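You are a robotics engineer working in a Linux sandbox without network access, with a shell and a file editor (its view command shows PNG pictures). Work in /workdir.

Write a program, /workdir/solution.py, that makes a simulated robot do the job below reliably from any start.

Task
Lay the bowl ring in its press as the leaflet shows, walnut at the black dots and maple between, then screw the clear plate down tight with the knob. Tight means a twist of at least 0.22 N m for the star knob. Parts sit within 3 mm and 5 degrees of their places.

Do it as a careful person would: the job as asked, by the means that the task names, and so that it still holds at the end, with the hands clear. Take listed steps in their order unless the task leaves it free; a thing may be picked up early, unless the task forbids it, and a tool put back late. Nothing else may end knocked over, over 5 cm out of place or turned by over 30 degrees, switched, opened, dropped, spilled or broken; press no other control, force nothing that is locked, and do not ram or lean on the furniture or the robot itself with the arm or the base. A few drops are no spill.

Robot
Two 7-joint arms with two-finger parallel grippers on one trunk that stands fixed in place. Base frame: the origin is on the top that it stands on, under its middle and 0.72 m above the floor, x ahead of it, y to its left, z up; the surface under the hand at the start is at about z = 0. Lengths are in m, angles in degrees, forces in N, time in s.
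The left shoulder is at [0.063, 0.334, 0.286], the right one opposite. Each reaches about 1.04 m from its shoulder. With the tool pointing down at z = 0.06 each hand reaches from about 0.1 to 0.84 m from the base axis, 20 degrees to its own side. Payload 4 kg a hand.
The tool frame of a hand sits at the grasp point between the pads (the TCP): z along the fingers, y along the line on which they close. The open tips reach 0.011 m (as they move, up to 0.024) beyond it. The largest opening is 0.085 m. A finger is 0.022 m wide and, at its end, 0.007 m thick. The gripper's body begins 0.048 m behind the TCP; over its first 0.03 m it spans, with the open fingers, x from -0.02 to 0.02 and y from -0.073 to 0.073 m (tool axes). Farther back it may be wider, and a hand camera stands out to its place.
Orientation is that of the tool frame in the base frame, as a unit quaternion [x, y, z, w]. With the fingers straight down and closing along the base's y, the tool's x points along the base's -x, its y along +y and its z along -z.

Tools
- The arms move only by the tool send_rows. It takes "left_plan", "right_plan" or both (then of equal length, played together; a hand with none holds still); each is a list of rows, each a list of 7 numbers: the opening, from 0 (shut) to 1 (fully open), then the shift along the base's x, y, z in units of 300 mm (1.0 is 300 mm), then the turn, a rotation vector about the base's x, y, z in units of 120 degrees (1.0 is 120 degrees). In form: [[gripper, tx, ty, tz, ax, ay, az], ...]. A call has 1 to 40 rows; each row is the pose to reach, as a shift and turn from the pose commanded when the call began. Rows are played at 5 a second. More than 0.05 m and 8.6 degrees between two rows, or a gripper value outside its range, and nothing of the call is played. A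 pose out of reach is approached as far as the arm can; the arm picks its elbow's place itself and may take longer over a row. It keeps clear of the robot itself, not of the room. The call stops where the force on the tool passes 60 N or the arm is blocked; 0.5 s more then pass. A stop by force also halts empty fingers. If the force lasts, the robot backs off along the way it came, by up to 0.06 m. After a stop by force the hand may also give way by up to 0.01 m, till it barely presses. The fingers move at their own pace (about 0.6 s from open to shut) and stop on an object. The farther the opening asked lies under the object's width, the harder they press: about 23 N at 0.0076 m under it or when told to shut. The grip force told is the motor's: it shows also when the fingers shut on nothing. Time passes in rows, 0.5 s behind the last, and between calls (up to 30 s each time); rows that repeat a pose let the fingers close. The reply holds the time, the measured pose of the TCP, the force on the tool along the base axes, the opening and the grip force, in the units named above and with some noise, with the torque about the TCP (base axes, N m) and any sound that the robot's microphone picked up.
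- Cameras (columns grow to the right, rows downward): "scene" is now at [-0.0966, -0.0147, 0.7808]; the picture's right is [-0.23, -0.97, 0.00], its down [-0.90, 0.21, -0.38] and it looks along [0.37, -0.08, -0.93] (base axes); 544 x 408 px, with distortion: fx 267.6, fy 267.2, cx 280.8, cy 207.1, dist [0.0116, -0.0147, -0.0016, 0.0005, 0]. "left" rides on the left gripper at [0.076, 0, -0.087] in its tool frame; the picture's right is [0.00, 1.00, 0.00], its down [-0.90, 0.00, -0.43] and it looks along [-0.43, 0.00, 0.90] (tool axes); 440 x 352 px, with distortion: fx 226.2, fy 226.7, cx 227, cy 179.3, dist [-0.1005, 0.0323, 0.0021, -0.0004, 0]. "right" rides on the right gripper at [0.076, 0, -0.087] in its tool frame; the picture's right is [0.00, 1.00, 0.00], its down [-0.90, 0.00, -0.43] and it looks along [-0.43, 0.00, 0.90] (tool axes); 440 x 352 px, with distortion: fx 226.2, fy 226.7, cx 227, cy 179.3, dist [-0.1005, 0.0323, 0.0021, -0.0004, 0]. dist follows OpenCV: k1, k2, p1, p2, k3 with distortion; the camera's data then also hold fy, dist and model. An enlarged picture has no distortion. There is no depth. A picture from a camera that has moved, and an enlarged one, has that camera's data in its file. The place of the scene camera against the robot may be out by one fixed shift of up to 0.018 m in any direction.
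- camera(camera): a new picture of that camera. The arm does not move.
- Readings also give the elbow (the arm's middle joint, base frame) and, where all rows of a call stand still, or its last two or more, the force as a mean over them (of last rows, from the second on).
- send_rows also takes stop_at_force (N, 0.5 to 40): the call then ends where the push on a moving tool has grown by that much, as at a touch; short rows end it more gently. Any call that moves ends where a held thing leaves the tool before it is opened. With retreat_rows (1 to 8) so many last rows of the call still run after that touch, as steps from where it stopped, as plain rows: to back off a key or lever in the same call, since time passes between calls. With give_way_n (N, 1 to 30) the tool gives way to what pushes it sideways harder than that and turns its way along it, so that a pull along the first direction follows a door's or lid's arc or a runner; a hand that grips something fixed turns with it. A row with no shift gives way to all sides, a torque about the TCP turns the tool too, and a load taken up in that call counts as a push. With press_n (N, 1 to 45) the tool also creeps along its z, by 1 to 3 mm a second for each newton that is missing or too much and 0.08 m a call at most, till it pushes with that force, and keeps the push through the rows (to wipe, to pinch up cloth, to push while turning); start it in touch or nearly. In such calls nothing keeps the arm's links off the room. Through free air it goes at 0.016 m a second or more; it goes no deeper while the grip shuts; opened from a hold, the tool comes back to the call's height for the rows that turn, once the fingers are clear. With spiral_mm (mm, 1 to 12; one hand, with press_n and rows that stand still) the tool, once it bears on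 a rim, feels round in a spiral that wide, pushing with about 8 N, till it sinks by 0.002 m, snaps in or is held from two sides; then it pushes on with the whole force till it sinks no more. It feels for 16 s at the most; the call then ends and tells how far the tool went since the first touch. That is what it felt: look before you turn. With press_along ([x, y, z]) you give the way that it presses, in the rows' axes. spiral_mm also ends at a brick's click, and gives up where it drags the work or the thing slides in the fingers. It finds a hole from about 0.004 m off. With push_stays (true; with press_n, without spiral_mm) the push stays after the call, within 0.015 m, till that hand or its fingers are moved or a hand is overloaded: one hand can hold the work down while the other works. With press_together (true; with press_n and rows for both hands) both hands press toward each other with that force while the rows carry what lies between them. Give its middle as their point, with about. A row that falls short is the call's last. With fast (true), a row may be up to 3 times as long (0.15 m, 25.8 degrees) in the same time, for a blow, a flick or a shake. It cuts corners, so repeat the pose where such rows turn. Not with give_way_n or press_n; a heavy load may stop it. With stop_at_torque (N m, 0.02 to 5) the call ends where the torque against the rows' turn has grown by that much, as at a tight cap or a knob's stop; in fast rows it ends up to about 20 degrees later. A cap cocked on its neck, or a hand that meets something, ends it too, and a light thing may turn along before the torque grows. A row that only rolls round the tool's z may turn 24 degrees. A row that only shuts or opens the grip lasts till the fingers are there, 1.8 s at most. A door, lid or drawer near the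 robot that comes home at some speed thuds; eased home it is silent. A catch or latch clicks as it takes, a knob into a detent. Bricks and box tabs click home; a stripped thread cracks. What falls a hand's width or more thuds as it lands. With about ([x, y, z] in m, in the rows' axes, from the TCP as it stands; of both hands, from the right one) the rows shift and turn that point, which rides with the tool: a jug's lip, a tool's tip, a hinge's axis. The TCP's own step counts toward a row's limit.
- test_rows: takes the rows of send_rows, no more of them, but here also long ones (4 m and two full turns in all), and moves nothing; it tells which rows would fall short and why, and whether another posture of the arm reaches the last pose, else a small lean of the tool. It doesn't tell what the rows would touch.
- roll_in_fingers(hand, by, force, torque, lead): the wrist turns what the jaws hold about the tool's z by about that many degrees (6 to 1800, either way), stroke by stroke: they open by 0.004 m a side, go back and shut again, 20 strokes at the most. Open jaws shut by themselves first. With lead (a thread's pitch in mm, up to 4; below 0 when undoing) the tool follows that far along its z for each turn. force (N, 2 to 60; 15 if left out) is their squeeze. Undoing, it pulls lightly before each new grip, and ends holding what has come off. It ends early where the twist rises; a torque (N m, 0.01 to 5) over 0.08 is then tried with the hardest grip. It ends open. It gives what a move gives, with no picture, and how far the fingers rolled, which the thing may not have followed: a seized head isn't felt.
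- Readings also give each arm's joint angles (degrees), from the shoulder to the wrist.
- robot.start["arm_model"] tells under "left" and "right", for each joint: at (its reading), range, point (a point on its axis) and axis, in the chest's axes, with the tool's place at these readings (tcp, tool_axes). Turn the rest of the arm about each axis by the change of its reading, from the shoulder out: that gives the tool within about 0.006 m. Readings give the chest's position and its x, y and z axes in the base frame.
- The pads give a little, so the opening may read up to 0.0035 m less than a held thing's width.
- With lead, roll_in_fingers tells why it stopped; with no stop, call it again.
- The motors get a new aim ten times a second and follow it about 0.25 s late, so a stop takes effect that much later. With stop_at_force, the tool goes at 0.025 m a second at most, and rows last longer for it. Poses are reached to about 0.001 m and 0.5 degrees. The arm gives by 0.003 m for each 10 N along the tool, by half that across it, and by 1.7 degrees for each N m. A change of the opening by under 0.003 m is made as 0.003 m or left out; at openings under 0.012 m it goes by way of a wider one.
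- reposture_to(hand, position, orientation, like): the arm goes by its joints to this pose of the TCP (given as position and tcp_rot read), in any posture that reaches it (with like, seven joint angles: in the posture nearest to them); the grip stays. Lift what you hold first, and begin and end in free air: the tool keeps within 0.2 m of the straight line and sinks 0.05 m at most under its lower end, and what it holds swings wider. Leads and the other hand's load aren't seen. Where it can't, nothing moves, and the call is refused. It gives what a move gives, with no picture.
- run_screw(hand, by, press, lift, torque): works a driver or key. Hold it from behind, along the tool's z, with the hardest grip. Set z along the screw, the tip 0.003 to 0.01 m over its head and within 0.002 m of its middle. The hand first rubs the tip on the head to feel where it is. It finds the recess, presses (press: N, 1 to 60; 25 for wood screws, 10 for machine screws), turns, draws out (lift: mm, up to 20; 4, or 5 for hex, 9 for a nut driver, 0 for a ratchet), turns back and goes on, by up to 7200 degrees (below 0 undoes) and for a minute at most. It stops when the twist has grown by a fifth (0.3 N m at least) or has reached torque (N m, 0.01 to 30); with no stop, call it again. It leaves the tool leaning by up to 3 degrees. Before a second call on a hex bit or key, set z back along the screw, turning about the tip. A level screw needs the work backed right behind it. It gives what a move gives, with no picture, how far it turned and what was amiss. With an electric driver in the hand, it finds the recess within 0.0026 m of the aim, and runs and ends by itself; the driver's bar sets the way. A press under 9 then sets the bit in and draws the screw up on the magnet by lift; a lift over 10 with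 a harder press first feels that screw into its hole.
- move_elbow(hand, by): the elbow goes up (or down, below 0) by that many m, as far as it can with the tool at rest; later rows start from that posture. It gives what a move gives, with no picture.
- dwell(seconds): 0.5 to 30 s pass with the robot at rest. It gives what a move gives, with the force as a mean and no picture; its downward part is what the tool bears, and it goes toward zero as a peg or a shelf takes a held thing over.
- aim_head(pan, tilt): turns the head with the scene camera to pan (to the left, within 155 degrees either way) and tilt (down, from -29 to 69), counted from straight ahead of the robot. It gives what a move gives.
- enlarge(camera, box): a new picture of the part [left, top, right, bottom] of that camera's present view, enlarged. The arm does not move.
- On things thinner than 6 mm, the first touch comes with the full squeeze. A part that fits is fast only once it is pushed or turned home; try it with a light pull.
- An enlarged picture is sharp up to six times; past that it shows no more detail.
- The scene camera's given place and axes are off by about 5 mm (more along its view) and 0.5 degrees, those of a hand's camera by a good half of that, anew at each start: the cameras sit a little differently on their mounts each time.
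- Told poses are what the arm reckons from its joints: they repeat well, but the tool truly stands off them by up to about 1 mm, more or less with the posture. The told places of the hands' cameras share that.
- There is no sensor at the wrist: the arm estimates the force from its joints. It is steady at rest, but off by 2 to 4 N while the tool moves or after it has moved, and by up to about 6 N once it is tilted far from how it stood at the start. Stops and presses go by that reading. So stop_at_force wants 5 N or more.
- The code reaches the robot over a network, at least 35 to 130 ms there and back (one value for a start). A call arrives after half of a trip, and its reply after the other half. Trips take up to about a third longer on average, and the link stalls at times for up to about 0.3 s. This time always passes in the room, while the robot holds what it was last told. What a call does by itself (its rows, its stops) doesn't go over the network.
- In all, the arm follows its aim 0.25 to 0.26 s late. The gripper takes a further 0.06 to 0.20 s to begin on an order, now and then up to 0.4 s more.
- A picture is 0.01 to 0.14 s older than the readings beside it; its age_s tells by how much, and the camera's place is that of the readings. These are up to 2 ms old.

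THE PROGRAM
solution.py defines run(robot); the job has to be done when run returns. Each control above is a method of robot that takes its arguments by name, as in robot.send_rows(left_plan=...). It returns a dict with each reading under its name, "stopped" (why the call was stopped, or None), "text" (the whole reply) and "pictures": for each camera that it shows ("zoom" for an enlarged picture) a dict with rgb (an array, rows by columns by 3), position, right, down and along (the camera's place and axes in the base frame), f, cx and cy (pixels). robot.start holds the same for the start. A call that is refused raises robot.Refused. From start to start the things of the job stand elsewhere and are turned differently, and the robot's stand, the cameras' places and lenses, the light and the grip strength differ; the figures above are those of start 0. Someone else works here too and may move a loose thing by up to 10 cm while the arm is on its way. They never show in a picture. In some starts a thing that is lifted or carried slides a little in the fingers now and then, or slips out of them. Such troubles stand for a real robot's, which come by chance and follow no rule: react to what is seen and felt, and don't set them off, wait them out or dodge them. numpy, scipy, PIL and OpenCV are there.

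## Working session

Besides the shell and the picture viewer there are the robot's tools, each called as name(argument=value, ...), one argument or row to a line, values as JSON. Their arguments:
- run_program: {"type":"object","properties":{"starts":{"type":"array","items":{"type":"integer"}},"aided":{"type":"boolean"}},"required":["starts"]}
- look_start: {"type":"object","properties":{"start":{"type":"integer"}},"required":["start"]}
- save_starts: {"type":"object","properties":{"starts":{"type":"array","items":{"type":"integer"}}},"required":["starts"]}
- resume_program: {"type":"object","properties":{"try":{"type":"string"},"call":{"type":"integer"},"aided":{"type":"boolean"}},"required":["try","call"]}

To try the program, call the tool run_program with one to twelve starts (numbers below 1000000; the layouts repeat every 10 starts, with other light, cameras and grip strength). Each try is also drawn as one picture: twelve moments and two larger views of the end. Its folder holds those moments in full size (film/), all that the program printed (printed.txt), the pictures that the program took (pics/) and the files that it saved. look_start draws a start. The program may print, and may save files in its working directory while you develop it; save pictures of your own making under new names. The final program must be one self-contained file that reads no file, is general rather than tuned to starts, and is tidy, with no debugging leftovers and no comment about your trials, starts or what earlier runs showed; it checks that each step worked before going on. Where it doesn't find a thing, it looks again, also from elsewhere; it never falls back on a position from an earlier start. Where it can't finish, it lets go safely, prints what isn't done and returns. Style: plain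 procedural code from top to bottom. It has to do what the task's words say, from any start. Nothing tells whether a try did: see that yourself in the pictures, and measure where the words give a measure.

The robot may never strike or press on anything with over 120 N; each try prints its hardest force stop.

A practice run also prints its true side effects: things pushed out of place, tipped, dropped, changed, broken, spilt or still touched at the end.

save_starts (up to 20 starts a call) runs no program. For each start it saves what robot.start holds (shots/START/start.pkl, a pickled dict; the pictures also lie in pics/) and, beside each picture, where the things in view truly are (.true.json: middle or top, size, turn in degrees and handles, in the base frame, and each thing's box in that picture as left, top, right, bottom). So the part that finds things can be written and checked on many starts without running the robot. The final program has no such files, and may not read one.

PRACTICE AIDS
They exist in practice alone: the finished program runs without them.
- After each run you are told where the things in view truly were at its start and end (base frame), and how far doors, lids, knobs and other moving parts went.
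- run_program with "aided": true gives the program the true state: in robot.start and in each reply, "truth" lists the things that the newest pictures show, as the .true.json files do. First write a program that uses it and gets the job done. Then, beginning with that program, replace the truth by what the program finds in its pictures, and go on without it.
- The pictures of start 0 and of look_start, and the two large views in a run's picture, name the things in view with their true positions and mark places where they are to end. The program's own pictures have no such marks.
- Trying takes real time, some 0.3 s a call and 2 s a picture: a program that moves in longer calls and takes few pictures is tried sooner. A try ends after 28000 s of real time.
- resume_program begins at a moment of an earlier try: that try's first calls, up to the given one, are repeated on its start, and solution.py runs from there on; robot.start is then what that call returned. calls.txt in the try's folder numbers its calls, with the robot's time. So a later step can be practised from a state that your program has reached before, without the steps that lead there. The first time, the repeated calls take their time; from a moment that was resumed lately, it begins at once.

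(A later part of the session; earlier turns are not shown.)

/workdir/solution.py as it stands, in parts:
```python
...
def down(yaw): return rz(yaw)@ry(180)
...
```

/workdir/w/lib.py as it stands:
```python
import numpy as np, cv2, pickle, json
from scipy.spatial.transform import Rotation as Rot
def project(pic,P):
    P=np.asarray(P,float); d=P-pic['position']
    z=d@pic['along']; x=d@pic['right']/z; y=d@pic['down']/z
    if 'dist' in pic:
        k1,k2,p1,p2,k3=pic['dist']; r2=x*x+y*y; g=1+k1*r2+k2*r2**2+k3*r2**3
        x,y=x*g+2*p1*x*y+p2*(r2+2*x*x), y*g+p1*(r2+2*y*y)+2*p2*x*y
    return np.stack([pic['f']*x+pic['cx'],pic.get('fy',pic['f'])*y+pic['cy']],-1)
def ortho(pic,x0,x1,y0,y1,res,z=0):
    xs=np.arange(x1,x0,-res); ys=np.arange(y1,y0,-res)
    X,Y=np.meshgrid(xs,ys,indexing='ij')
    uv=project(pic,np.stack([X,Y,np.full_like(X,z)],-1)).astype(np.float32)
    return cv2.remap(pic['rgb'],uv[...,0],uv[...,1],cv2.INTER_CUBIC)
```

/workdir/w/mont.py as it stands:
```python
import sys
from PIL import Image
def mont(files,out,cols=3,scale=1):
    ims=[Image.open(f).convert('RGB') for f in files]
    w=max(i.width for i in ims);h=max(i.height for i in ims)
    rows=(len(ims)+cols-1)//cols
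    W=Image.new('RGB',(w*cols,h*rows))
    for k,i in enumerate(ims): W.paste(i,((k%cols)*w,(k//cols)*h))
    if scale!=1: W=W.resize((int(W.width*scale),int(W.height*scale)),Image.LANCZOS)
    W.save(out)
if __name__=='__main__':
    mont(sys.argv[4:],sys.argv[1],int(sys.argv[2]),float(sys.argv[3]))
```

View /workdir/w/a.png

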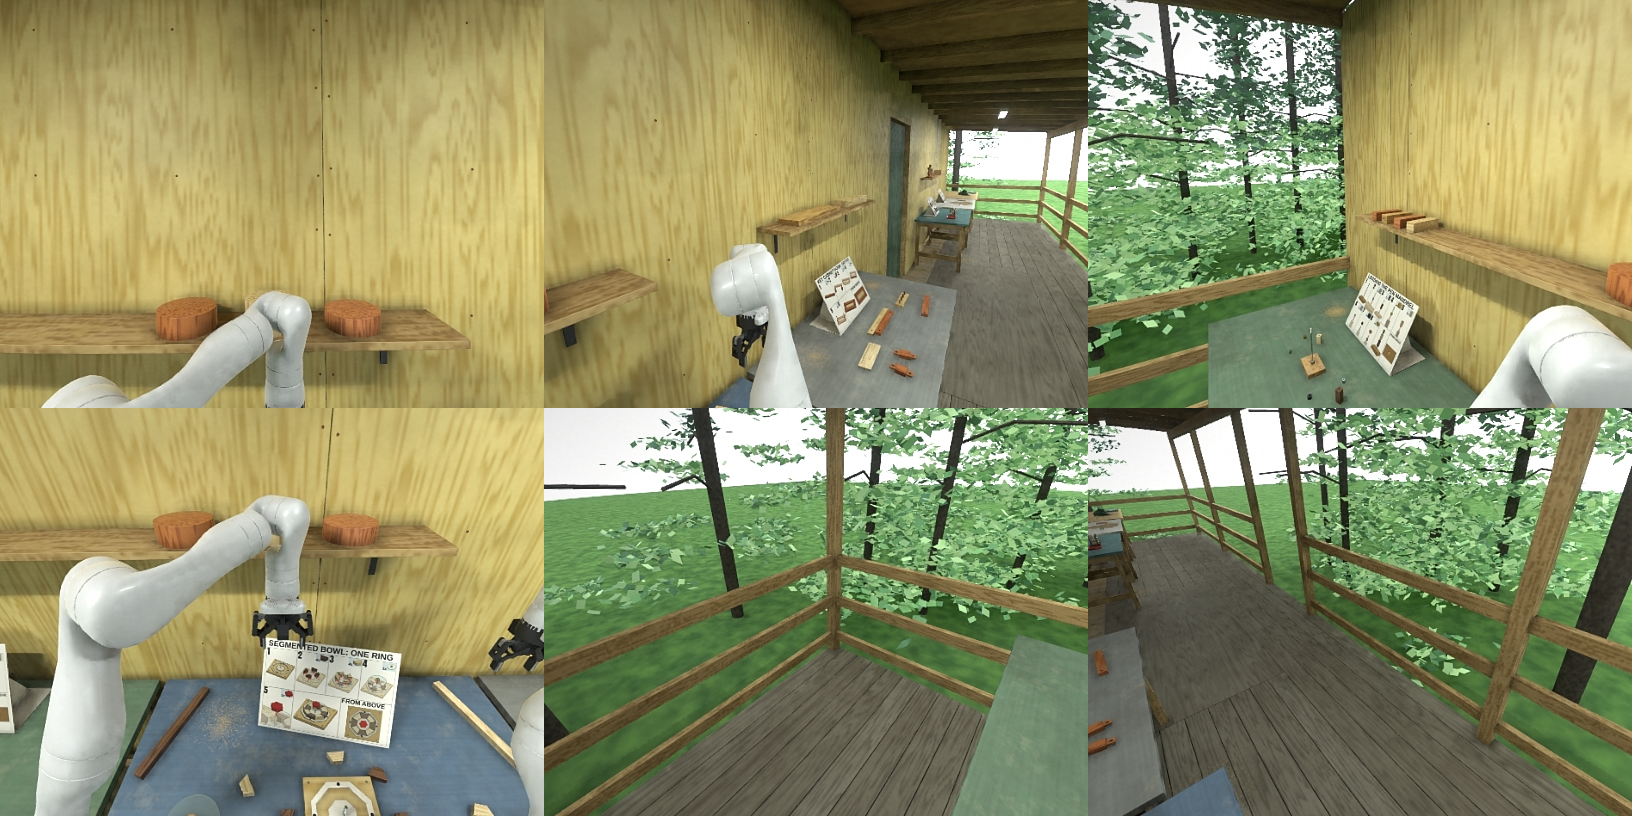

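```bash
cd /workdir; cat > w/t2.py <<'EOF'
import sys; sys.path.insert(0,'w')
from lib import *
def load(f): return [list(r['pictures'].values())[0] for t,r in pickle.load(open(f,'rb')) if t in('zoom','cam')]
def ray(p,uv):
    K=np.array([[p['f'],0,p['cx']],[0,p.get('fy',p['f']),p['cy']],[0,0,1]])
    x,y=cv2.undistortPoints(np.array([[uv]],float),K,p.get('dist',np.zeros(5)))[0,0]
    d=p['along']+x*p['right']+y*p['down']; return p['position'],d/np.linalg.norm(d)
def tri(*rs):
    A=sum(np.eye(3)-np.outer(d,d) for o,d in rs); b=sum((np.eye(3)-np.outer(d,d))@o for o,d in rs); return np.linalg.solve(A,b).round(3)
def onz(r,z): return (r[0]+r[1]*(z-r[0][2])/r[1][2]).round(3)
def onx(r,x): return (r[0]+r[1]*(x-r[0][0])/r[1][0]).round(3)
def ony(r,y): return (r[0]+r[1]*(y-r[0][1])/r[1][1]).round(3)
V=load('runs/008_start0/log.pkl')
print('table back',onz(ray(V[3],(210,678-408)),0),onz(ray(V[3],(430,678-408)),0))
w=onz(ray(V[3],(210,678-408)),0)[0]
print('shelf back corner',onx(ray(V[0],(432,309)),w+0.01),onx(ray(V[3],(420,527-408)),w+0.01),'front corner',tri(ray(V[0],(471,342)),ray(V[3],(458,548-408)),ray(V[1],(657-544,283))))
s=pickle.load(open('shots/0/start.pkl','rb'))['pictures']['scene']
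print('leaflet foot',onz(ray(s,(214,149)),0),onz(ray(s,(337,146)),0))
print('leaflet top',onz(ray(s,(196,47)),0.265),onz(ray(s,(349,43)),0.265), onz(ray(V[3],(404,654-408)),0.265))
h=load('runs/005_start3/log.pkl')[6]; h2=load('runs/004_start5/log.pkl')[7]
im=np.hstack([cv2.resize(p['rgb'][:190,150:300],None,fx=4,fy=4,interpolation=cv2.INTER_CUBIC) for p in(h,h2)])
for k,p in enumerate((h,h2)):
    a=np.linspace(0,6.28,60)
    for P in (np.c_[0.045*np.cos(a),0.045*np.sin(a),0*a],np.c_[0.045*np.cos(a),0.045*np.sin(a),0*a+0.03],np.array([[0.06,y,z] for y in(-0.025,0.025) for z in(0.05,0.06,0.07,0.08,0.09,0.1)])):
        for uv in project(p,P): cv2.circle(im,(int((uv[0]-150)*4+600*k),int(uv[1]*4)),1,(255,0,0),-1)
z=load('runs/007_start0/log.pkl')[-1]
im2=cv2.resize(z['rgb'][:,:300],(556,760))
for P in (np.c_[0.045*np.cos(a),0.045*np.sin(a),0*a],np.c_[0.045*np.cos(a),0.045*np.sin(a),0*a+0.03],np.array([[0.06,y,z] for y in(-0.025,0.025) for z in(0.05,0.06,0.07,0.08,0.09,0.1)])):
    for uv in project(z,P): cv2.circle(im2,(int(uv[0]*1.853),int(uv[1]*1.853)),1,(255,0,0),-1)
cv2.imwrite('w/a.png',np.hstack([im,im2])[...,::-1])
EOF
python3 w/t2.py
```

```text
table back [0.685 0.288 0.   ] [ 0.686 -0.601 -0.   ]
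shelf back corner [ 0.695 -0.42   0.614] [ 0.695 -0.384  0.603] front corner [ 0.538 -0.413  0.599]
leaflet foot [0.474 0.089 0.   ] [ 0.389 -0.327  0.   ]
leaflet top [0.618 0.057 0.265] [ 0.539 -0.355  0.265] [ 0.546 -0.374  0.265]
```

View /workdir/w/a.png

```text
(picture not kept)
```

```bash
cd /workdir; cat >> w/lib.py <<'EOF'
def load(f): return [list(r['pictures'].values())[0] for t,r in pickle.load(open(f,'rb')) if t in('zoom','cam')]
def ray(p,uv):
    K=np.array([[p['f'],0,p['cx']],[0,p.get('fy',p['f']),p['cy']],[0,0,1]])
    x,y=cv2.undistortPoints(np.array([[uv]],float),K,p.get('dist',np.zeros(5)))[0,0]
    d=p['along']+x*p['right']+y*p['down']; return p['position'],d/np.linalg.norm(d)
def onz(r,z): return (r[0]+r[1]*(z-r[0][2])/r[1][2]).round(3)
def ony(r,y): return (r[0]+r[1]*(y-r[0][1])/r[1][1]).round(3)
EOF
cat > w/t3.py <<'EOF'
import sys; sys.path.insert(0,'w')
from lib import *
s=pickle.load(open('shots/3/start.pkl','rb'))['pictures']['scene']
print('mast',[ony(ray(s,uv),0) for uv in((331,318),(333,360),(336,405))])
np.set_printoptions(precision=2,suppress=True,linewidth=200)
for k in range(20):
    s=pickle.load(open(f'shots/{k}/start.pkl','rb')); pic=s['pictures']['scene']
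    o=ortho(pic,0.05,0.4,-0.3,0.3,0.004).reshape(-1,3).astype(float)+4
    w=np.log(o[:,0]/o[:,2]); tab=np.median(o[w<np.percentile(w,60)],0)
    out={}
    for t in json.load(open(f'shots/{k}/pics/000_scene.true.json'))['things']:
        if 'strip' in t['name'] or 'leaf' in t['name']: continue
        u,v=project(pic,t['centre']).round().astype(int)
        p=pic['rgb'][v-6:v+7,u-6:u+7].reshape(-1,3).astype(float)+4
        w=np.log(p[:,0]/p[:,2]); c=np.log(np.median(p[w>np.percentile(w,65)],0)/tab)
        out.setdefault(t['name'][:3],[]).append([c[0]-c[2],c[0]-c[1],c[1]])
    print(k,tab,np.log(tab[0]/tab[2]).round(2),*[f"{n}{np.median(out[n],0)}" for n in('wal','map','pre','sta') if n in out])
EOF
python3 w/t3.py
```

```text
mast [array([0.035, 0.   , 0.026]), array([-0.077, -0.   ,  0.452]), array([-0.106,  0.   ,  0.57 ])]
0 [ 96. 113. 124.] -0.26 wal[ 0.81  0.42 -0.21] map[0.63 0.24 0.51] pre[0.93 0.37 0.13]
1 [ 68.  92. 119.] -0.56 wal[ 0.81  0.43 -0.33] map[0.65 0.26 0.63] pre[0.32 0.16 0.63] sta[ 1.36  1.05 -0.25]
2 [ 84.  99. 112.] -0.29 wal[ 0.88  0.46 -0.44] map[0.68 0.26 0.51] pre[0.96 0.37 0.23] sta[ 1.42  1.07 -0.29]
3 [64. 77. 90.] -0.34 wal[ 0.87  0.45 -0.28] map[0.67 0.27 0.63] pre[0.33 0.17 0.68] sta[ 1.33  1.04 -0.2 ]
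4 [ 74.  90. 106.] -0.36 wal[ 0.84  0.44 -0.32] map[0.65 0.26 0.61] pre[0.94 0.37 0.32] sta[ 1.52  1.12 -0.55]
5 [103. 116. 126.] -0.2 wal[ 0.83  0.44 -0.33] map[0.63 0.24 0.6 ] pre[0.88 0.34 0.3 ] sta[ 1.45  1.08 -0.48]
6 [60. 71. 79.] -0.28 wal[ 0.85  0.47 -0.22] map[0.66 0.27 0.69] pre[0.35 0.18 0.3 ] sta[ 1.52  1.15 -0.39]
7 [ 97. 116. 135.] -0.33 wal[ 0.81  0.43 -0.16] map[0.63 0.26 0.61] pre[0.91 0.36 0.39] sta[ 1.4   1.07 -0.32]
8 [102. 119. 137.] -0.3 wal[ 0.77  0.4  -0.37] map[0.56 0.22 0.7 ] pre[0.6  0.29 0.03] sta[ 1.39  1.04 -0.28]
9 [66. 71. 76.] -0.14 wal[ 0.91  0.46 -0.32] map[0.69 0.26 0.6 ] pre[1.   0.4  0.28] sta[ 1.56  1.16 -0.37]
10 [ 94. 111. 124.] -0.28 wal[ 0.74  0.41 -0.23] map[0.6  0.24 0.42] pre[0.92 0.36 0.12]
11 [67. 82. 97.] -0.37 wal[ 0.85  0.44 -0.34] map[0.66 0.27 0.66] pre[0.3  0.17 0.87] sta[ 1.4   1.08 -0.25]
12 [ 81. 104. 127.] -0.45 wal[ 0.85  0.45 -0.46] map[0.67 0.26 0.49] pre[1.   0.41 0.18] sta[ 1.39  1.08 -0.25]
13 [74. 84. 93.] -0.23 wal[ 0.86  0.44 -0.26] map[0.6  0.25 0.65] pre[0.27 0.15 0.7 ] sta[ 1.3   1.01 -0.17]
14 [ 81.  97. 109.] -0.3 wal[ 0.82  0.45 -0.33] map[0.63 0.27 0.6 ] pre[0.92 0.38 0.29] sta[ 1.49  1.12 -0.45]
15 [ 79.  93. 106.] -0.29 wal[ 0.87  0.44 -0.36] map[0.63 0.25 0.62] pre[0.84 0.33 0.24] sta[ 1.43  1.08 -0.44]
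16 [66. 78. 91.] -0.32 wal[ 0.85  0.45 -0.25] map[0.66 0.26 0.66] pre[0.31 0.16 0.42] sta[ 1.52  1.14 -0.44]
17 [70. 83. 97.] -0.33 wal[ 0.77  0.42 -0.17] map[0.66 0.25 0.55] pre[0.95 0.37 0.25] sta[ 1.47  1.09 -0.32]
18 [75. 86. 96.] -0.25 wal[ 0.85  0.45 -0.47] map[0.6  0.26 0.71] pre[0.96 0.38 0.2 ] sta[ 1.43  1.08 -0.26]
19 [ 73.  91. 106.] -0.37 wal[ 0.82  0.45 -0.3 ] map[0.65 0.27 0.6 ] pre[0.3  0.16 0.68] sta[ 1.48  1.12 -0.37]
```

```bash
cd /workdir; mkdir -p src; cat > src/a_head.py <<'EOF'
"""Lay the segmented bowl ring in its press and screw the clear plate down.

Lengths are in metres, angles in degrees, forces in newtons. A pose is a pair
of a position and a rotation matrix in the base frame.
"""
from types import SimpleNamespace

import cv2
import numpy as np
from scipy.optimize import least_squares
from scipy.sparse.csgraph import dijkstra
from scipy.spatial.transform import Rotation

# The robot.
SIDE = {"left": 1, "right": -1}
OTHER = {"left": "right", "right": "left"}
SHOULDER = {hand: np.array([0.06, 0.33 * side, 0.2858]) for hand, side in SIDE.items()}
UPPER_ARM, FOREARM, WRIST_TO_TCP = 0.4208, 0.3144, 0.3095
JOINT_LOW = np.array([-165, -118, -165, 14, -165, -110, -165])
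JOINT_HIGH = np.array([165, 118, 165, 141, 165, 110, 165])
FULL_OPENING = 0.085
FINGER_TIP = 0.024
# Balls (x, y, z, radius) that cover the hand, in its tool frame, and the trunk.
HAND_BALLS = np.array(
    [[0, 0, z, 0.047] for z in (-0.26, -0.21, -0.16)]
    + [[0, 0, -0.11, 0.043], [0.076, 0, -0.095, 0.028], [0.05, 0, -0.145, 0.038]]
    + [[0, y, -0.06, 0.032] for y in (-0.034, 0.034)]
    + [[0, y, -0.015, 0.022] for y in (-0.022, 0.022)]
    + [[0, y, 0.012, 0.014] for y in (-0.02, 0.02)])
TRUNK_BALLS = np.array(
    [[0, 0, 0.015, 0.053], [0.045, 0, 0.065, 0.037], [-0.045, 0, 0.09, 0.04],
     [-0.09, 0, 0.11, 0.048], [-0.13, 0, 0.85, 0.13]]
    + [[0.042 - 0.26 * z, 0, z, 0.028] for z in np.arange(0.1, 0.76, 0.04)])

# The bench.
LEAFLET_HALF_WIDTH, LEAFLET_HEIGHT, LEAFLET_DEPTH, LEAFLET_LEAN = 0.21, 0.265, 0.195, 28.7
SHELF_DEPTH, SHELF_UNDERSIDE = 0.155, 0.55
HOVER = 0.125

# The press.
BOARD_HALF, BOARD_TOP, FENCE_TOP, ROD_TOP = 0.095, 0.018, 0.025, 0.074
DOT_CIRCLE, SLOT_CIRCLE = 0.072, 0.04975
THREAD_PITCH_MM = 1.25


class Trouble(Exception):
    """A step did not work."""


# ---------------------------------------------------------------- geometry

def turn(axes, angles):
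    return Rotation.from_euler(axes, angles, degrees=True).as_matrix()


def level(heading):
    """Horizontal unit vector."""
    return np.array([np.cos(np.radians(heading)), np.sin(np.radians(heading)), 0.0])


def heading_of(vector):
    return np.degrees(np.arctan2(vector[1], vector[0]))


def wrap(angle, period=360):
    return (angle + period / 2) % period - period / 2


def up(height):
    return np.array([0.0, 0.0, height])


def pointing_down(closing, pitch=0, roll=0):
    """Tool axes with the fingers down and closing along the given heading."""
    return turn("ZYX", [closing - 90, 180 + pitch, roll])


EOF
cat > src/b_arm.py <<'EOF'
# ---------------------------------------------------------------- arm planning

def arm_chain(hand, joints):
    """Elbow, wrist, TCP and tool axes for each row of joint angles."""
    q = np.atleast_2d(joints) * np.array([-1, 0, 1, 0, 1, 0, 1]) * SIDE[hand]
    q[:, 1::2] = np.atleast_2d(joints)[:, 1::2]
    q[:, 6] += 180
    axes = turn("ZY", q[:, :2])
    elbow = SHOULDER[hand] + UPPER_ARM * axes[:, :, 2]
    axes = axes @ turn("ZY", q[:, 2:4])
    wrist = elbow + FOREARM * axes[:, :, 2]
    axes = axes @ turn("ZYZ", q[:, 4:])
    return elbow, wrist, wrist + WRIST_TO_TCP * axes[:, :, 2], axes


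def solve_arm(hand, position, axes, swivel):
    """Joint angles for a tool pose, the elbow swung aside by swivel; None out of reach."""
    reach = position - WRIST_TO_TCP * axes[:, 2] - SHOULDER[hand]
    length = np.linalg.norm(reach)
    if not 0.24 < length < UPPER_ARM + FOREARM:
        return None
    line = reach / length
    over = up(1) - line[2] * line
    over /= np.linalg.norm(over)
    out = level(swivel)[0] * over + level(swivel)[1] * np.cross(over, line)
    part = (UPPER_ARM ** 2 - FOREARM ** 2 + length ** 2) / (2 * length)
    upper = part * line + np.sqrt(UPPER_ARM ** 2 - part ** 2) * out
    frame, q = np.eye(3), []
    for link, near in ((upper, heading_of(reach)), (reach - upper, 0), (axes[:, 2], 0)):
        link = frame.T @ link
        twist, bend = heading_of(link), heading_of([link[2], np.hypot(link[0], link[1])])
        if abs(wrap(twist - near)) > 90:
            twist, bend = wrap(twist + 180), -bend
        q += [twist, bend]
        frame = frame @ turn("ZY", [twist, bend])
    q = np.array(q + [heading_of(-frame.T @ axes[:, 0])])
    q[::2] *= SIDE[hand] * np.array([-1, 1, 1, 1])
    return q if np.all((q > JOINT_LOW) & (q < JOINT_HIGH)) else None


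def column_balls(hand):
    return np.array([[*SHOULDER[hand][:2], z, 0.05 if z < 0.25 else 0.065]
                     for z in np.linspace(0.03, 0.286, 8)])


def arm_balls(hand, joints, tool_balls):
    """Centres and radii of balls that cover the moving links; the hand's come last."""
    elbow, wrist, tcp, axes = arm_chain(hand, joints)
    links = [SHOULDER[hand] + t * (elbow - SHOULDER[hand]) for t in np.linspace(0.2, 1, 7)]
    links += [elbow + t * (wrist - elbow) for t in np.linspace(0.2, 1, 5)]
    tool = tcp[:, None] + np.einsum("nij,kj->nki", axes, tool_balls[:, :3])
    radii = [0.052] * 6 + [0.065] + [0.047] * 4 + [0.056] + list(tool_balls[:, 3])
    return np.concatenate([np.stack(links, 1), tool], 1), np.array(radii)


def ball_gap(centres, radii, balls):
    gaps = np.linalg.norm(centres[:, :, None] - balls[:, :3], axis=3) - balls[:, 3]
    return (gaps.min(2) - radii).min(1)


def clearance(job, hand, joints, other_joints=None):
    """Least distance of the arm from the room and the rest of the robot, for each posture."""
    tool_balls = np.vstack([HAND_BALLS, job.load])
    centres, radii = arm_balls(hand, joints, tool_balls)
    other = OTHER[hand]
    if other_joints is None:
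        other_joints = job.reading[other + "_joint angles"]
    theirs, their_radii = arm_balls(other, other_joints, HAND_BALLS)
    robot = np.vstack([TRUNK_BALLS, column_balls(other), np.c_[theirs[0], their_radii]])
    first = len(radii) - len(tool_balls)
    gaps = [ball_gap(centres, radii, robot),
            ball_gap(centres[:, first:], radii[first:], column_balls(hand))]
    z = centres[..., 2]
    to_wall = (job.wall.middle - centres) @ job.wall.normal
    room = np.minimum(to_wall, np.maximum(to_wall - SHELF_DEPTH, SHELF_UNDERSIDE - z))
    offset = centres - job.leaflet.middle
    behind = offset @ job.leaflet.normal
    aside = np.abs(offset @ np.cross(up(1), job.leaflet.normal))
    face = z * level(LEAFLET_LEAN)[1] - behind * level(LEAFLET_LEAN)[0]
    leaflet = np.max([face, z - LEAFLET_HEIGHT, aside - LEAFLET_HALF_WIDTH,
                      behind - LEAFLET_DEPTH], axis=0)
    gaps.append((np.minimum(room, leaflet) - radii).min(1))
    return np.min(gaps, axis=0)


def best_posture(job, hand, position, axes, other_joints=None):
    """Joint angles for a pose with the elbow high and clear, and their cost."""
    options = [(swivel, solve_arm(hand, position, axes, swivel))
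               for swivel in (0, -12, 12, -25, 25, -40, 40, -55, 55)]
    options = [(swivel, q) for swivel, q in options if q is not None]
    if not options:
        return None, np.inf
    gaps = clearance(job, hand, np.array([q for _, q in options]), other_joints)
    costs = np.abs([swivel for swivel, _ in options]) / 25 + 150 * np.maximum(0, 0.025 - gaps)
    costs[gaps < 0.004] = np.inf
    best = int(np.argmin(costs))
    return (options[best][1] if np.isfinite(costs[best]) else None), costs[best]


def leg_is_clear(job, hand, start, end, margin, floor):
    """Whether the straight way between two postures, joint by joint, is free."""
    steps = np.linspace(0, 1, 3 + int(np.abs(end - start).max() / 2.5))[:, None]
    joints = start + steps * (end - start)
    tcp = arm_chain(hand, joints)[2]
    bow = np.linalg.norm(tcp - tcp[0] - steps * (tcp[-1] - tcp[0]), axis=1).max()
    lowest = max(floor, min(tcp[0, 2], tcp[-1, 2]) - 0.035)
    if bow > 0.13 or tcp[:, 2].min() < lowest:
        return False
    gaps = clearance(job, hand, joints)
    away = np.minimum(steps, 1 - steps)[:, 0] * np.abs(end - start).max()
    return bool(np.all(gaps >= np.minimum(0.015, margin + away * 0.0005)))


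def plan_route(job, hand, goal):
    """Postures that lead from the present one to the goal, found on a random road map."""
    nodes = [np.array(job.reading[hand + "_joint angles"], float), goal]
    ends = arm_chain(hand, np.array(nodes))[2]
    margin = min(0.015, clearance(job, hand, np.array(nodes)).min() - 0.004)
    floor = min(HOVER, ends[:, 2].min()) - 0.01
    checked = {}
    for count in (2, 30, 70, 140):
        while len(nodes) < count:
            share = job.random.choice([0, 1, job.random.random()])
            position = ends[0] + share * (ends[1] - ends[0]) + job.random.normal(0, 0.1, 3)
            position[2] = job.random.uniform(HOVER, 0.3)
            axes = pointing_down(heading_of(position - SHOULDER[hand]) - 90)
            q = solve_arm(hand, position, axes, job.random.normal(0, 22))
            if q is not None:
                q[6] = nodes[0][6] + job.random.random() * (goal[6] - nodes[0][6])
                if clearance(job, hand, q)[0] > 0.02:
                    nodes.append(q)
        steps = np.abs(np.array(nodes)[:, None] - np.array(nodes))
        costs = steps.max(2) + 0.2 * steps.sum(2) + 15
        while True:
            for (i, j), clear in checked.items():
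                if not clear:
                    costs[i, j] = costs[j, i] = 0
            before = dijkstra(costs, indices=1, return_predecessors=True)[1]
            if before[0] < 0:
                break
            path = [0]
            while path[-1] != 1:
                path.append(int(before[path[-1]]))
            legs = list(zip(path, path[1:]))
            for i, j in legs:
                if (i, j) not in checked:
                    checked[i, j] = leg_is_clear(job, hand, nodes[i], nodes[j], margin, floor)
            if all(checked[leg] for leg in legs):
                return [nodes[i] for i in path[1:]]
    raise Trouble(f"the {hand} arm has no clear way")


EOF
cat > src/c_move.py <<'EOF'
# ---------------------------------------------------------------- moving

def tool_pose(job, hand):
    return (np.array(job.reading[hand + "_position"]),
            Rotation.from_quat(job.reading[hand + "_tcp_rot"]).as_matrix())


def note(job, hand, reply, aim=None):
    """Keep a reply's readings and the pose that the hand is now commanded to."""
    job.reading.update(reply)
    job.aim[hand] = tool_pose(job, hand) if aim is None or reply["stopped"] else aim
    return reply


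def travel(job, hand, position, axes, goal=None):
    """Go through free air to a pose."""
    if goal is None:
        goal = best_posture(job, hand, position, axes)[0]
    if goal is None:
        raise Trouble(f"the {hand} hand cannot reach {np.round(position, 3)}")
    route = plan_route(job, hand, goal)
    _, _, positions, all_axes = arm_chain(hand, np.array(route))
    for q, aim in zip(route, zip(positions, all_axes)):
        try:
            reply = job.robot.reposture_to(
                hand=hand, position=aim[0].tolist(), like=q.tolist(),
                orientation=Rotation.from_matrix(aim[1]).as_quat().tolist())
        except job.robot.Refused as refusal:
            raise Trouble(f"the {hand} arm refused its way: {refusal}")
        if note(job, hand, reply, aim)["stopped"]:
            raise Trouble(reply["stopped"])


def move(job, hand, position, axes=None, step=0.02, rest=0, **options):
    """Move the tool in a straight line."""
    start, start_axes = job.aim[hand]
    axes = start_axes if axes is None else axes
    shift = position - start
    twist = Rotation.from_matrix(axes @ start_axes.T).as_rotvec(degrees=True)
    count = int(np.clip(max(np.linalg.norm(shift) / step, np.linalg.norm(twist) / 6) + 1, 1, 36))
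    shares = list(np.arange(1, count + 1) / count) + [1] * rest
    rows = [[job.opening[hand] / FULL_OPENING, *(share * shift / 0.3), *(share * twist / 120)]
            for share in shares]
    reply = job.robot.send_rows(**{hand + "_plan": np.array(rows).tolist()}, **options)
    return note(job, hand, reply, None if "press_n" in options else (position, axes))


def set_opening(job, hand, width):
    job.opening[hand] = width
    move(job, hand, job.aim[hand][0], rest=2)
    return job.reading[hand + "_width"]


EOF
cat > src/dev.py <<'EOF'


import pickle, time
_run = run
class _Proxy:
    def __init__(s, robot):
        s._r = robot; s.start = robot.start; s.Refused = robot.Refused; s.log = [('start', {}, robot.start)]
    def __getattr__(s, name):
        def call(**kw):
            try:
                r = getattr(s._r, name)(**kw)
            except s._r.Refused as e:
                print('   REFUSED', name, e); raise
            s.log.append((name, kw, r))
            h = kw.get('hand') or ('left' if 'left_plan' in kw else 'right')
            if h + '_position' in r:
                extra = [l for l in r['text'].split('\n') if not l.startswith(('left_', 'right_', 'chest', 'head', 'time', 'left joints', 'right joints'))]
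                print('   #%d %s %.1fs %s' % (len(s.log) - 1, name[:5], r['time_s'], h[0]), r[h + '_position'], r[h + '_ft_force'], r[h + '_width'], r[h + '_grip_force'], [int(a) for a in r[h + '_joint angles']], *extra)
            else:
                print('   #%d %s' % (len(s.log) - 1, name), r['text'][:200] if name == 'test_rows' else '')
            return r
        return call
def run(robot):
    p = _Proxy(robot); t = time.time()
    try:
        _run(p)
    finally:
        pickle.dump(p.log, open('log.pkl', 'wb')); print('real', round(time.time() - t))
EOF
cat > src/x1.py <<'EOF'
def run(robot):
    job=SimpleNamespace(robot=robot,reading=dict(robot.start),aim={},opening={'left':0.085,'right':0.085},load=np.zeros((0,4)),random=np.random.default_rng(0))
    job.wall=SimpleNamespace(middle=np.array([0.79,0,0]),normal=level(0))
    job.leaflet=SimpleNamespace(middle=np.array([0.622,0.121,0])-0.0965*level(-6),normal=level(-6))
    for h in SIDE: job.aim[h]=tool_pose(job,h)
    def zoom(hand,z=2,c=(227,179)):
        robot.enlarge(camera=hand,box=[c[0]-220/z,c[1]-176/z,c[0]+220/z,c[1]+176/z])
    travel(job,'left',np.array([0.03,0.75,0.25]),pointing_down(0))
    h='right'; C=np.array([0.31,0.15,0])
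    for (x,y,yaw),a,flip in (((0.357,0.035,149),180,0),((0.446,-0.12,-165),270,0),((0.16,-0.042,-91),225,0)):
        out=yaw+90
        R=pointing_down(out+flip)
        if best_posture(job,h,np.array([x,y,HOVER]),R)[0] is None or best_posture(job,h,C+up(HOVER),pointing_down(a+flip))[0] is None: flip=180
        R=pointing_down(out+flip)
        set_opening(job,h,0.046)
        travel(job,h,np.array([x,y,HOVER]),R); zoom(h,1); zoom(h,2.5,(227,160))
        move(job,h,np.array([x,y,0.055]));move(job,h,np.array([x,y,0.034]),stop_at_force=8)
        set_opening(job,h,0.019)
        move(job,h,np.array([x,y,HOVER])); zoom(h,2,(227,215))
        P=C+SLOT_CIRCLE*level(a); R=pointing_down(a+flip)
        travel(job,h,P+up(HOVER),R); zoom(h,2,(227,215))
        move(job,h,P+up(0.08),rest=2); zoom(h,2,(227,215))
        for k in range(3): move(job,h,P+up(0.08),rest=2)
        move(job,h,P+up(0.048),stop_at_force=10); zoom(h,2,(227,215))
        u=np.array([0.31,0.15,0.08]); pic=robot.start['pictures']['scene']; d=u-pic['position']; c=np.array([d@pic['right'],d@pic['down']])/(d@pic['along'])*pic['f']+[pic['cx'],pic['cy']]
        robot.enlarge(camera='scene',box=[c[0]-60,c[1]-60,c[0]+60,c[1]+30])
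        set_opening(job,h,0.034)
        move(job,h,P+up(HOVER)); zoom(h,2,(227,160))
EOF
cat src/a_head.py src/b_arm.py src/c_move.py src/x1.py src/dev.py > solution.py; python3 - <<'EOF'
import solution as s, numpy as np
for h in('left','right'):
    for k in range(5):
        p=np.array([0.3,0.0,0.1])+np.random.normal(0,0.08,3); R=s.pointing_down(np.random.rand()*360,10,5)
        q=s.solve_arm(h,p,R,25)
        if q is not None:
            E,W,P,A=s.arm_chain(h,q); print(abs(P-p).max()<1e-9,abs(A-R).max()<1e-9,q.round())
print(s.arm_chain('left',np.array([39.4, 29.7, -0.5, 53.8, 0.2, 96.6, 140.2]))[2:], s.pointing_down(90).round(2))
EOF
```

```text
True True [  44.   49.  -34.  116.   67.   40. -113.]
True True [  53.   33.  -47.  125.   44.   49. -143.]
True True [ -2.  30. -51. 116.  16.  48. 118.]
True True [  27.   38.  -42.  128.   65.   40. -110.]
True True [ 69.  52. -32. 129.  54.  23. 118.]
True True [ 87.  46.  35.  95. -44.  57. 107.]
True True [124.  16.  86.  93. -19.  75. -11.]
True True [  80.   37.   43.  129.  -29.   28. -100.]
True True [ 78.  33.  46. 108. -30.  63. 152.]
True True [  74.   51.   33.   95.  -25.   53. -162.]
(array([[ 0.46049961, -0.00217687,  0.37741659]]), array([[[-9.99998218e-01,  2.04922545e-04, -1.87658425e-03],
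        [ 2.04077422e-04,  9.99999878e-01,  4.50532073e-04],
        [ 1.87667634e-03,  4.50148302e-04, -9.99998138e-01]]])) [[-1.  0.  0.]
 [ 0.  1.  0.]
 [-0.  0. -1.]]
```

run_program(
  starts=[5],
  aided=true,
)

```text
start 5: the program crashed; ended at 22 s after 4 calls; force stops 0; side effects: none; picture: runs/009_start5/film.png
truly, at the start (base frame, m): walnut segment middle [0.454, 0.139, 0.011], turned 50.0 degrees; maple segment middle [0.16, -0.042, 0.011], turned -91.0 degrees; walnut segment middle [0.446, -0.12, 0.011], turned -165.0 degrees; maple segment middle [0.135, 0.232, 0.011], turned 1.0 degrees; walnut segment middle [0.319, 0.309, 0.011], turned 18.0 degrees; maple segment middle [0.109, -0.115, 0.011], turned -87.0 degrees; walnut segment middle [0.357, 0.035, 0.011], turned 149.0 degrees; maple segment middle [0.154, 0.165, 0.011], turned -129.0 degrees; press plate middle [0.356, 0.444, 0.014], turned 109.0 degrees; star knob middle [0.454, 0.02, 0.012], turned 125.0 degrees; bowl ring leaflet middle [0.622, 0.121, 0.133], turned -96.0 degrees; long walnut strip middle [0.57, 0.65, 0.011], turned -22.0 degrees
truly, at the end (base frame, m): walnut segment middle [0.454, 0.139, 0.011], turned 50.0 degrees; maple segment middle [0.16, -0.042, 0.011], turned -91.0 degrees; walnut segment middle [0.446, -0.12, 0.011], turned -165.0 degrees; maple segment middle [0.135, 0.232, 0.011], turned 1.0 degrees; walnut segment middle [0.319, 0.309, 0.011], turned 18.0 degrees; maple segment middle [0.109, -0.115, 0.011], turned -87.0 degrees; walnut segment middle [0.357, 0.035, 0.011], turned 149.0 degrees; maple segment middle [0.154, 0.165, 0.011], turned -129.0 degrees; press plate middle [0.356, 0.444, 0.014], turned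 109.0 degrees; star knob middle [0.454, 0.02, 0.012], turned 125.0 degrees; bowl ring leaflet middle [0.622, 0.121, 0.133], turned -96.0 degrees; long maple strip middle [0.56, -0.35, 0.011], turned 18.0 degrees
   #1 repos 8.8s l [0.0297, 0.75, 0.2502] [-1.4, 0.8, 0.2] 0.0853 0.0 [-92, 18, 3, 95, -1, 66, 5]
   #2 send_ 10.4s r [0.3751, 0.0268, 0.3141] [-0.1, -0.3, 0.0] 0.0461 0.1 [48, 23, 0, 75, 0, 81, 131]
   #3 repos 21.9s r [0.3569, 0.0343, 0.1255] [-2.3, -0.6, 1.7] 0.0461 0.1 [51, 33, 0, 97, 0, 49, -80]
   REFUSED enlarge 447.0 is not a number from 0 to 440
real 18
Traceback (most recent call last):
  File "solution.py", line 336, in run
    _run(p)
    ~~~~^^^
  File "solution.py", line 298, in run
    travel(job,h,np.array([x,y,HOVER]),R); zoom(h,1); zoom(h,2.5,(227,160))
                                           ~~~~^^^^^
  File "solution.py", line 289, in zoom
    robot.enlarge(camera=hand,box=[c[0]-220/z,c[1]-176/z,c[0]+220/z,c[1]+176/z])
    ~~~~~~~~~~~~~^^^^^^^^^^^^^^^^^^^^^^^^^^^^^^^^^^^^^^^^^^^^^^^^^^^^^^^^^^^^^^^
  File "solution.py", line 321, in call
    r = getattr(s._r, name)(**kw)
Refused: 447.0 is not a number from 0 to 440
```

```bash
cd /workdir; sed -i 's/box=\[c\[0\]-220\/z,c\[1\]-176\/z,c\[0\]+220\/z,c\[1\]+176\/z\])/box=[max(0,c[0]-220\/z),c[1]-176\/z,min(440,c[0]+220\/z),min(352,c[1]+176\/z)])/' src/x1.py; cat src/a_head.py src/b_arm.py src/c_move.py src/x1.py src/dev.py > solution.py
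```

```text
(no output)
```

run_program(
  starts=[5],
  aided=true,
)

```text
start 5: the program ran to its end; ended at 102 s after 67 calls; force stops 0; side effects: none; picture: runs/010_start5/film.png
truly, at the start (base frame, m): walnut segment middle [0.454, 0.139, 0.011], turned 50.0 degrees; maple segment middle [0.16, -0.042, 0.011], turned -91.0 degrees; walnut segment middle [0.446, -0.12, 0.011], turned -165.0 degrees; maple segment middle [0.135, 0.232, 0.011], turned 1.0 degrees; walnut segment middle [0.319, 0.309, 0.011], turned 18.0 degrees; maple segment middle [0.109, -0.115, 0.011], turned -87.0 degrees; walnut segment middle [0.357, 0.035, 0.011], turned 149.0 degrees; maple segment middle [0.154, 0.165, 0.011], turned -129.0 degrees; press plate middle [0.356, 0.444, 0.014], turned 109.0 degrees; star knob middle [0.454, 0.02, 0.012], turned 125.0 degrees; bowl ring leaflet middle [0.622, 0.121, 0.133], turned -96.0 degrees; long walnut strip middle [0.57, 0.65, 0.011], turned -22.0 degrees
truly, at the end (base frame, m): walnut segment middle [0.454, 0.139, 0.011], turned 50.0 degrees; maple segment middle [0.275, 0.115, 0.029], turned 135.0 degrees; walnut segment middle [0.31, 0.1, 0.029], turned -180.0 degrees; maple segment middle [0.135, 0.232, 0.011], turned 1.0 degrees; walnut segment middle [0.319, 0.309, 0.011], turned 18.0 degrees; maple segment middle [0.109, -0.115, 0.011], turned -87.0 degrees; walnut segment middle [0.26, 0.15, 0.029], turned 90.0 degrees; maple segment middle [0.154, 0.165, 0.011], turned -129.0 degrees; press plate middle [0.356, 0.444, 0.014], turned 109.0 degrees; star knob middle [0.454, 0.02, 0.012], turned 125.0 degrees; bowl ring leaflet middle [0.622, 0.121, 0.133], turned -96.0 degrees
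repos 61.8s r [0.3103, 0.1006, 0.1252] [-0.8, -2.7, 1.5] 0.0281 24.6 [60, 36, 0, 91, 0, 52, -59]
   #34 enlarge 
   #35 send_ 63.4s r [0.3103, 0.1001, 0.08] [-2.0, -1.0, 2.3] 0.0281 24.5 [60, 40, 0, 93, 0, 45, -59]
   #36 enlarge 
   #37 send_ 64.6s r [0.3104, 0.1002, 0.0801] [-2.0, -1.0, 2.5] 0.0281 25.1 [60, 40, 0, 93, 0, 45, -59]
   #38 send_ 65.8s r [0.3104, 0.1002, 0.0801] [-1.8, -1.1, 2.7] 0.0281 24.9 [60, 40, 0, 93, 0, 45, -59]
   #39 send_ 66.9s r [0.3104, 0.1002, 0.0801] [-2.1, -1.0, 2.6] 0.0281 25.0 [60, 40, 0, 93, 0, 45, -59]
   #40 send_ 68.8s r [0.3099, 0.1003, 0.0515] [-3.9, -3.4, 9.5] 0.0281 24.8 [60, 42, 0, 94, 0, 42, -58]
   #41 enlarge 
   #42 enlarge 
   #43 send_ 70.9s r [0.3098, 0.1001, 0.0514] [-3.2, -2.6, 3.2] 0.0339 0.0 [60, 42, 0, 95, 0, 42, -58]
   #44 send_ 72.2s r [0.3103, 0.1005, 0.1253] [-2.7, -1.1, 0.0] 0.0339 0.2 [60, 36, 0, 91, 0, 52, -59]
   #45 enlarge 
   #46 send_ 73.6s r [0.3102, 0.1005, 0.1249] [-2.6, -1.2, 0.0] 0.0461 0.0 [60, 36, 0, 91, 0, 52, -59]
   #47 repos 78.2s r [0.1599, -0.0421, 0.1255] [-2.1, -0.4, 0.1] 0.0461 0.1 [68, 16, -3, 127, 1, 35, 16]
   #48 enlarge 
   #49 enlarge 
   #50 send_ 79.7s r [0.1599, -0.0423, 0.0548] [-3.1, -2.4, 2.6] 0.0461 0.2 [69, 27, -2, 131, 3, 20, 14]
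   #51 send_ 81.1s r [0.1605, -0.0421, 0.0337] [-2.3, 0.1, 1.0] 0.0461 0.1 [69, 31, -1, 132, 4, 15, 14]
   #52 send_ 82.7s r [0.1605, -0.0421, 0.0337] [-2.1, 0.2, 1.2] 0.0281 24.7 [69, 31, -1, 132, 3, 15, 14]
   #53 send_ 84.2s r [0.1598, -0.0423, 0.1252] [-3.0, -1.9, -0.3] 0.0281 24.8 [69, 16, -1, 127, 1, 35, 17]
   #54 enlarge 
   #55 repos 91.4s r [0.2747, 0.1148, 0.1248] [-1.9, -3.7, -0.6] 0.0281 24.6 [64, 35, 0, 92, 0, 52, -108]
   #56 enlarge 
   #57 send_ 93.0s r [0.2747, 0.115, 0.0798] [-0.6, 0.5, 0.0] 0.0281 24.8 [64, 39, 0, 94, 0, 45, -108]
   #58 enlarge 
   #59 send_ 94.2s r [0.2748, 0.1151, 0.08] [-0.6, 0.4, 0.3] 0.0281 24.9 [64, 39, 0, 94, 0, 45, -108]
   #60 send_ 95.4s r [0.2748, 0.1151, 0.08] [-0.6, 0.3, 0.1] 0.0281 24.6 [64, 39, 0, 94, 0, 45, -108]
   #61 send_ 96.6s r [0.2748, 0.1151, 0.08] [-0.6, 0.5, 0.0] 0.0281 24.7 [64, 39, 0, 94, 0, 45, -108]
   #62 send_ 98.4s r [0.2749, 0.1152, 0.0516] [-0.6, -1.7, 7.1] 0.0281 24.4 [64, 42, 0, 95, -1, 42, -108]
   #63 enlarge 
   #64 enlarge 
   #65 send_ 100.5s r [0.2747, 0.115, 0.0515] [-1.3, -0.7, 0.0] 0.0339 0.1 [64, 42, 0, 95, -1, 41, -108]
   #66 send_ 101.9s r [0.2749, 0.1152, 0.1257] [-2.2, -1.3, -1.1] 0.0339 0.0 [64, 35, 1, 92, -1, 52, -108]
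   #67 enlarge 
real 115
```

```bash
cd /workdir; P=runs/010_start5/pics; ls $P/*.png | tail -17 | tr '\n' ' '; python3 w/mont.py w/a.png 4 0.8 $(ls $P/*.png | tail -8) $(ls $P/*zoom.png | sed -n '2p;5p;7p;8p'); grep -a "^   #[0-9] \|^   #1[0-9] \|^   #2[0-4] " runs/010_start5/printed.txt | grep -v enlarge | cut -c1-150
```

```text
runs/010_start5/pics/028_zoom.png runs/010_start5/pics/033_zoom.png runs/010_start5/pics/034_zoom.png runs/010_start5/pics/040_zoom.png runs/010_start5/pics/042_zoom.png runs/010_start5/pics/044_zoom.png runs/010_start5/pics/050_zoom.png runs/010_start5/pics/051_zoom.png runs/010_start5/pics/055_zoom.png runs/010_start5/pics/059_zoom.png runs/010_start5/pics/060_zoom.png runs/010_start5/pics/066_zoom.png runs/010_start5/pics/069_zoom.png runs/010_start5/pics/071_zoom.png runs/010_start5/pics/077_zoom.png runs/010_start5/pics/078_zoom.png runs/010_start5/pics/082_zoom.png    #1 repos 8.8s l [0.0301, 0.7497, 0.25] [-1.3, 1.1, 0.6] 0.0853 0.0 [-93, 18, 1, 95, 0, 66, 4]
   #2 send_ 10.4s r [0.3751, 0.0268, 0.3141] [-0.1, -0.3, 0.0] 0.0461 0.1 [48, 23, 0, 75, 0, 81, 131]
   #3 repos 21.9s r [0.3571, 0.0347, 0.1254] [-2.5, -0.2, 1.1] 0.0464 0.1 [51, 33, 1, 97, -1, 49, -80]
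   #6 send_ 23.4s r [0.3572, 0.0352, 0.0547] [-1.0, -2.3, -0.4] 0.0461 0.0 [51, 40, 1, 100, -1, 39, -80]
   #7 send_ 25.1s r [0.357, 0.0348, 0.0396] [-2.2, -2.4, 2.6] 0.0464 0.1 [51, 41, 1, 101, -1, 36, -80] stopped in row 2 (right hand): the force on the
   #8 send_ 27.1s r [0.3578, 0.0354, 0.0416] [-1.9, -3.8, 7.4] 0.0281 30.5 [51, 41, 1, 101, -1, 37, -80]
   #9 send_ 28.7s r [0.357, 0.0357, 0.1254] [-2.8, -0.6, -0.1] 0.0281 30.5 [52, 33, 2, 97, -1, 49, -80]
   #11 repos 33.3s r [0.2599, 0.1501, 0.125] [-2.6, -4.0, 0.4] 0.0281 29.5 [68, 38, 1, 86, 0, 54, -156]
   #13 send_ 35.0s r [0.2603, 0.1496, 0.0801] [-2.0, -1.0, 1.8] 0.0281 30.4 [68, 42, 1, 89, -1, 48, -156]
   #15 send_ 36.2s r [0.2603, 0.1497, 0.0801] [-1.9, -1.0, 1.7] 0.0281 30.4 [68, 42, 1, 89, -1, 48, -156]
   #16 send_ 37.3s r [0.2603, 0.1497, 0.0802] [-2.0, -0.9, 1.6] 0.0281 30.8 [68, 42, 1, 89, -1, 48, -156]
   #17 send_ 38.5s r [0.2603, 0.1497, 0.0802] [-2.0, -1.0, 1.4] 0.0281 30.5 [68, 42, 1, 89, -1, 48, -156]
   #18 send_ 40.4s r [0.2602, 0.15, 0.0596] [-1.7, -2.7, 1.3] 0.0281 30.6 [68, 44, 1, 89, -1, 45, -156] stopped in row 2 (right hand): the force on th
   #21 send_ 42.0s r [0.2602, 0.15, 0.0595] [-1.7, -2.6, 1.3] 0.0339 0.0 [68, 44, 1, 89, -1, 45, -156]
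   #22 send_ 43.3s r [0.2604, 0.1498, 0.1256] [-1.1, -0.6, -0.9] 0.0339 0.0 [68, 38, 2, 86, -1, 54, -155]
   #24 send_ 44.9s r [0.2604, 0.1498, 0.1253] [-0.9, -0.7, -0.9] 0.0461 0.1 [68, 38, 2, 86, -1, 54, -155]
```

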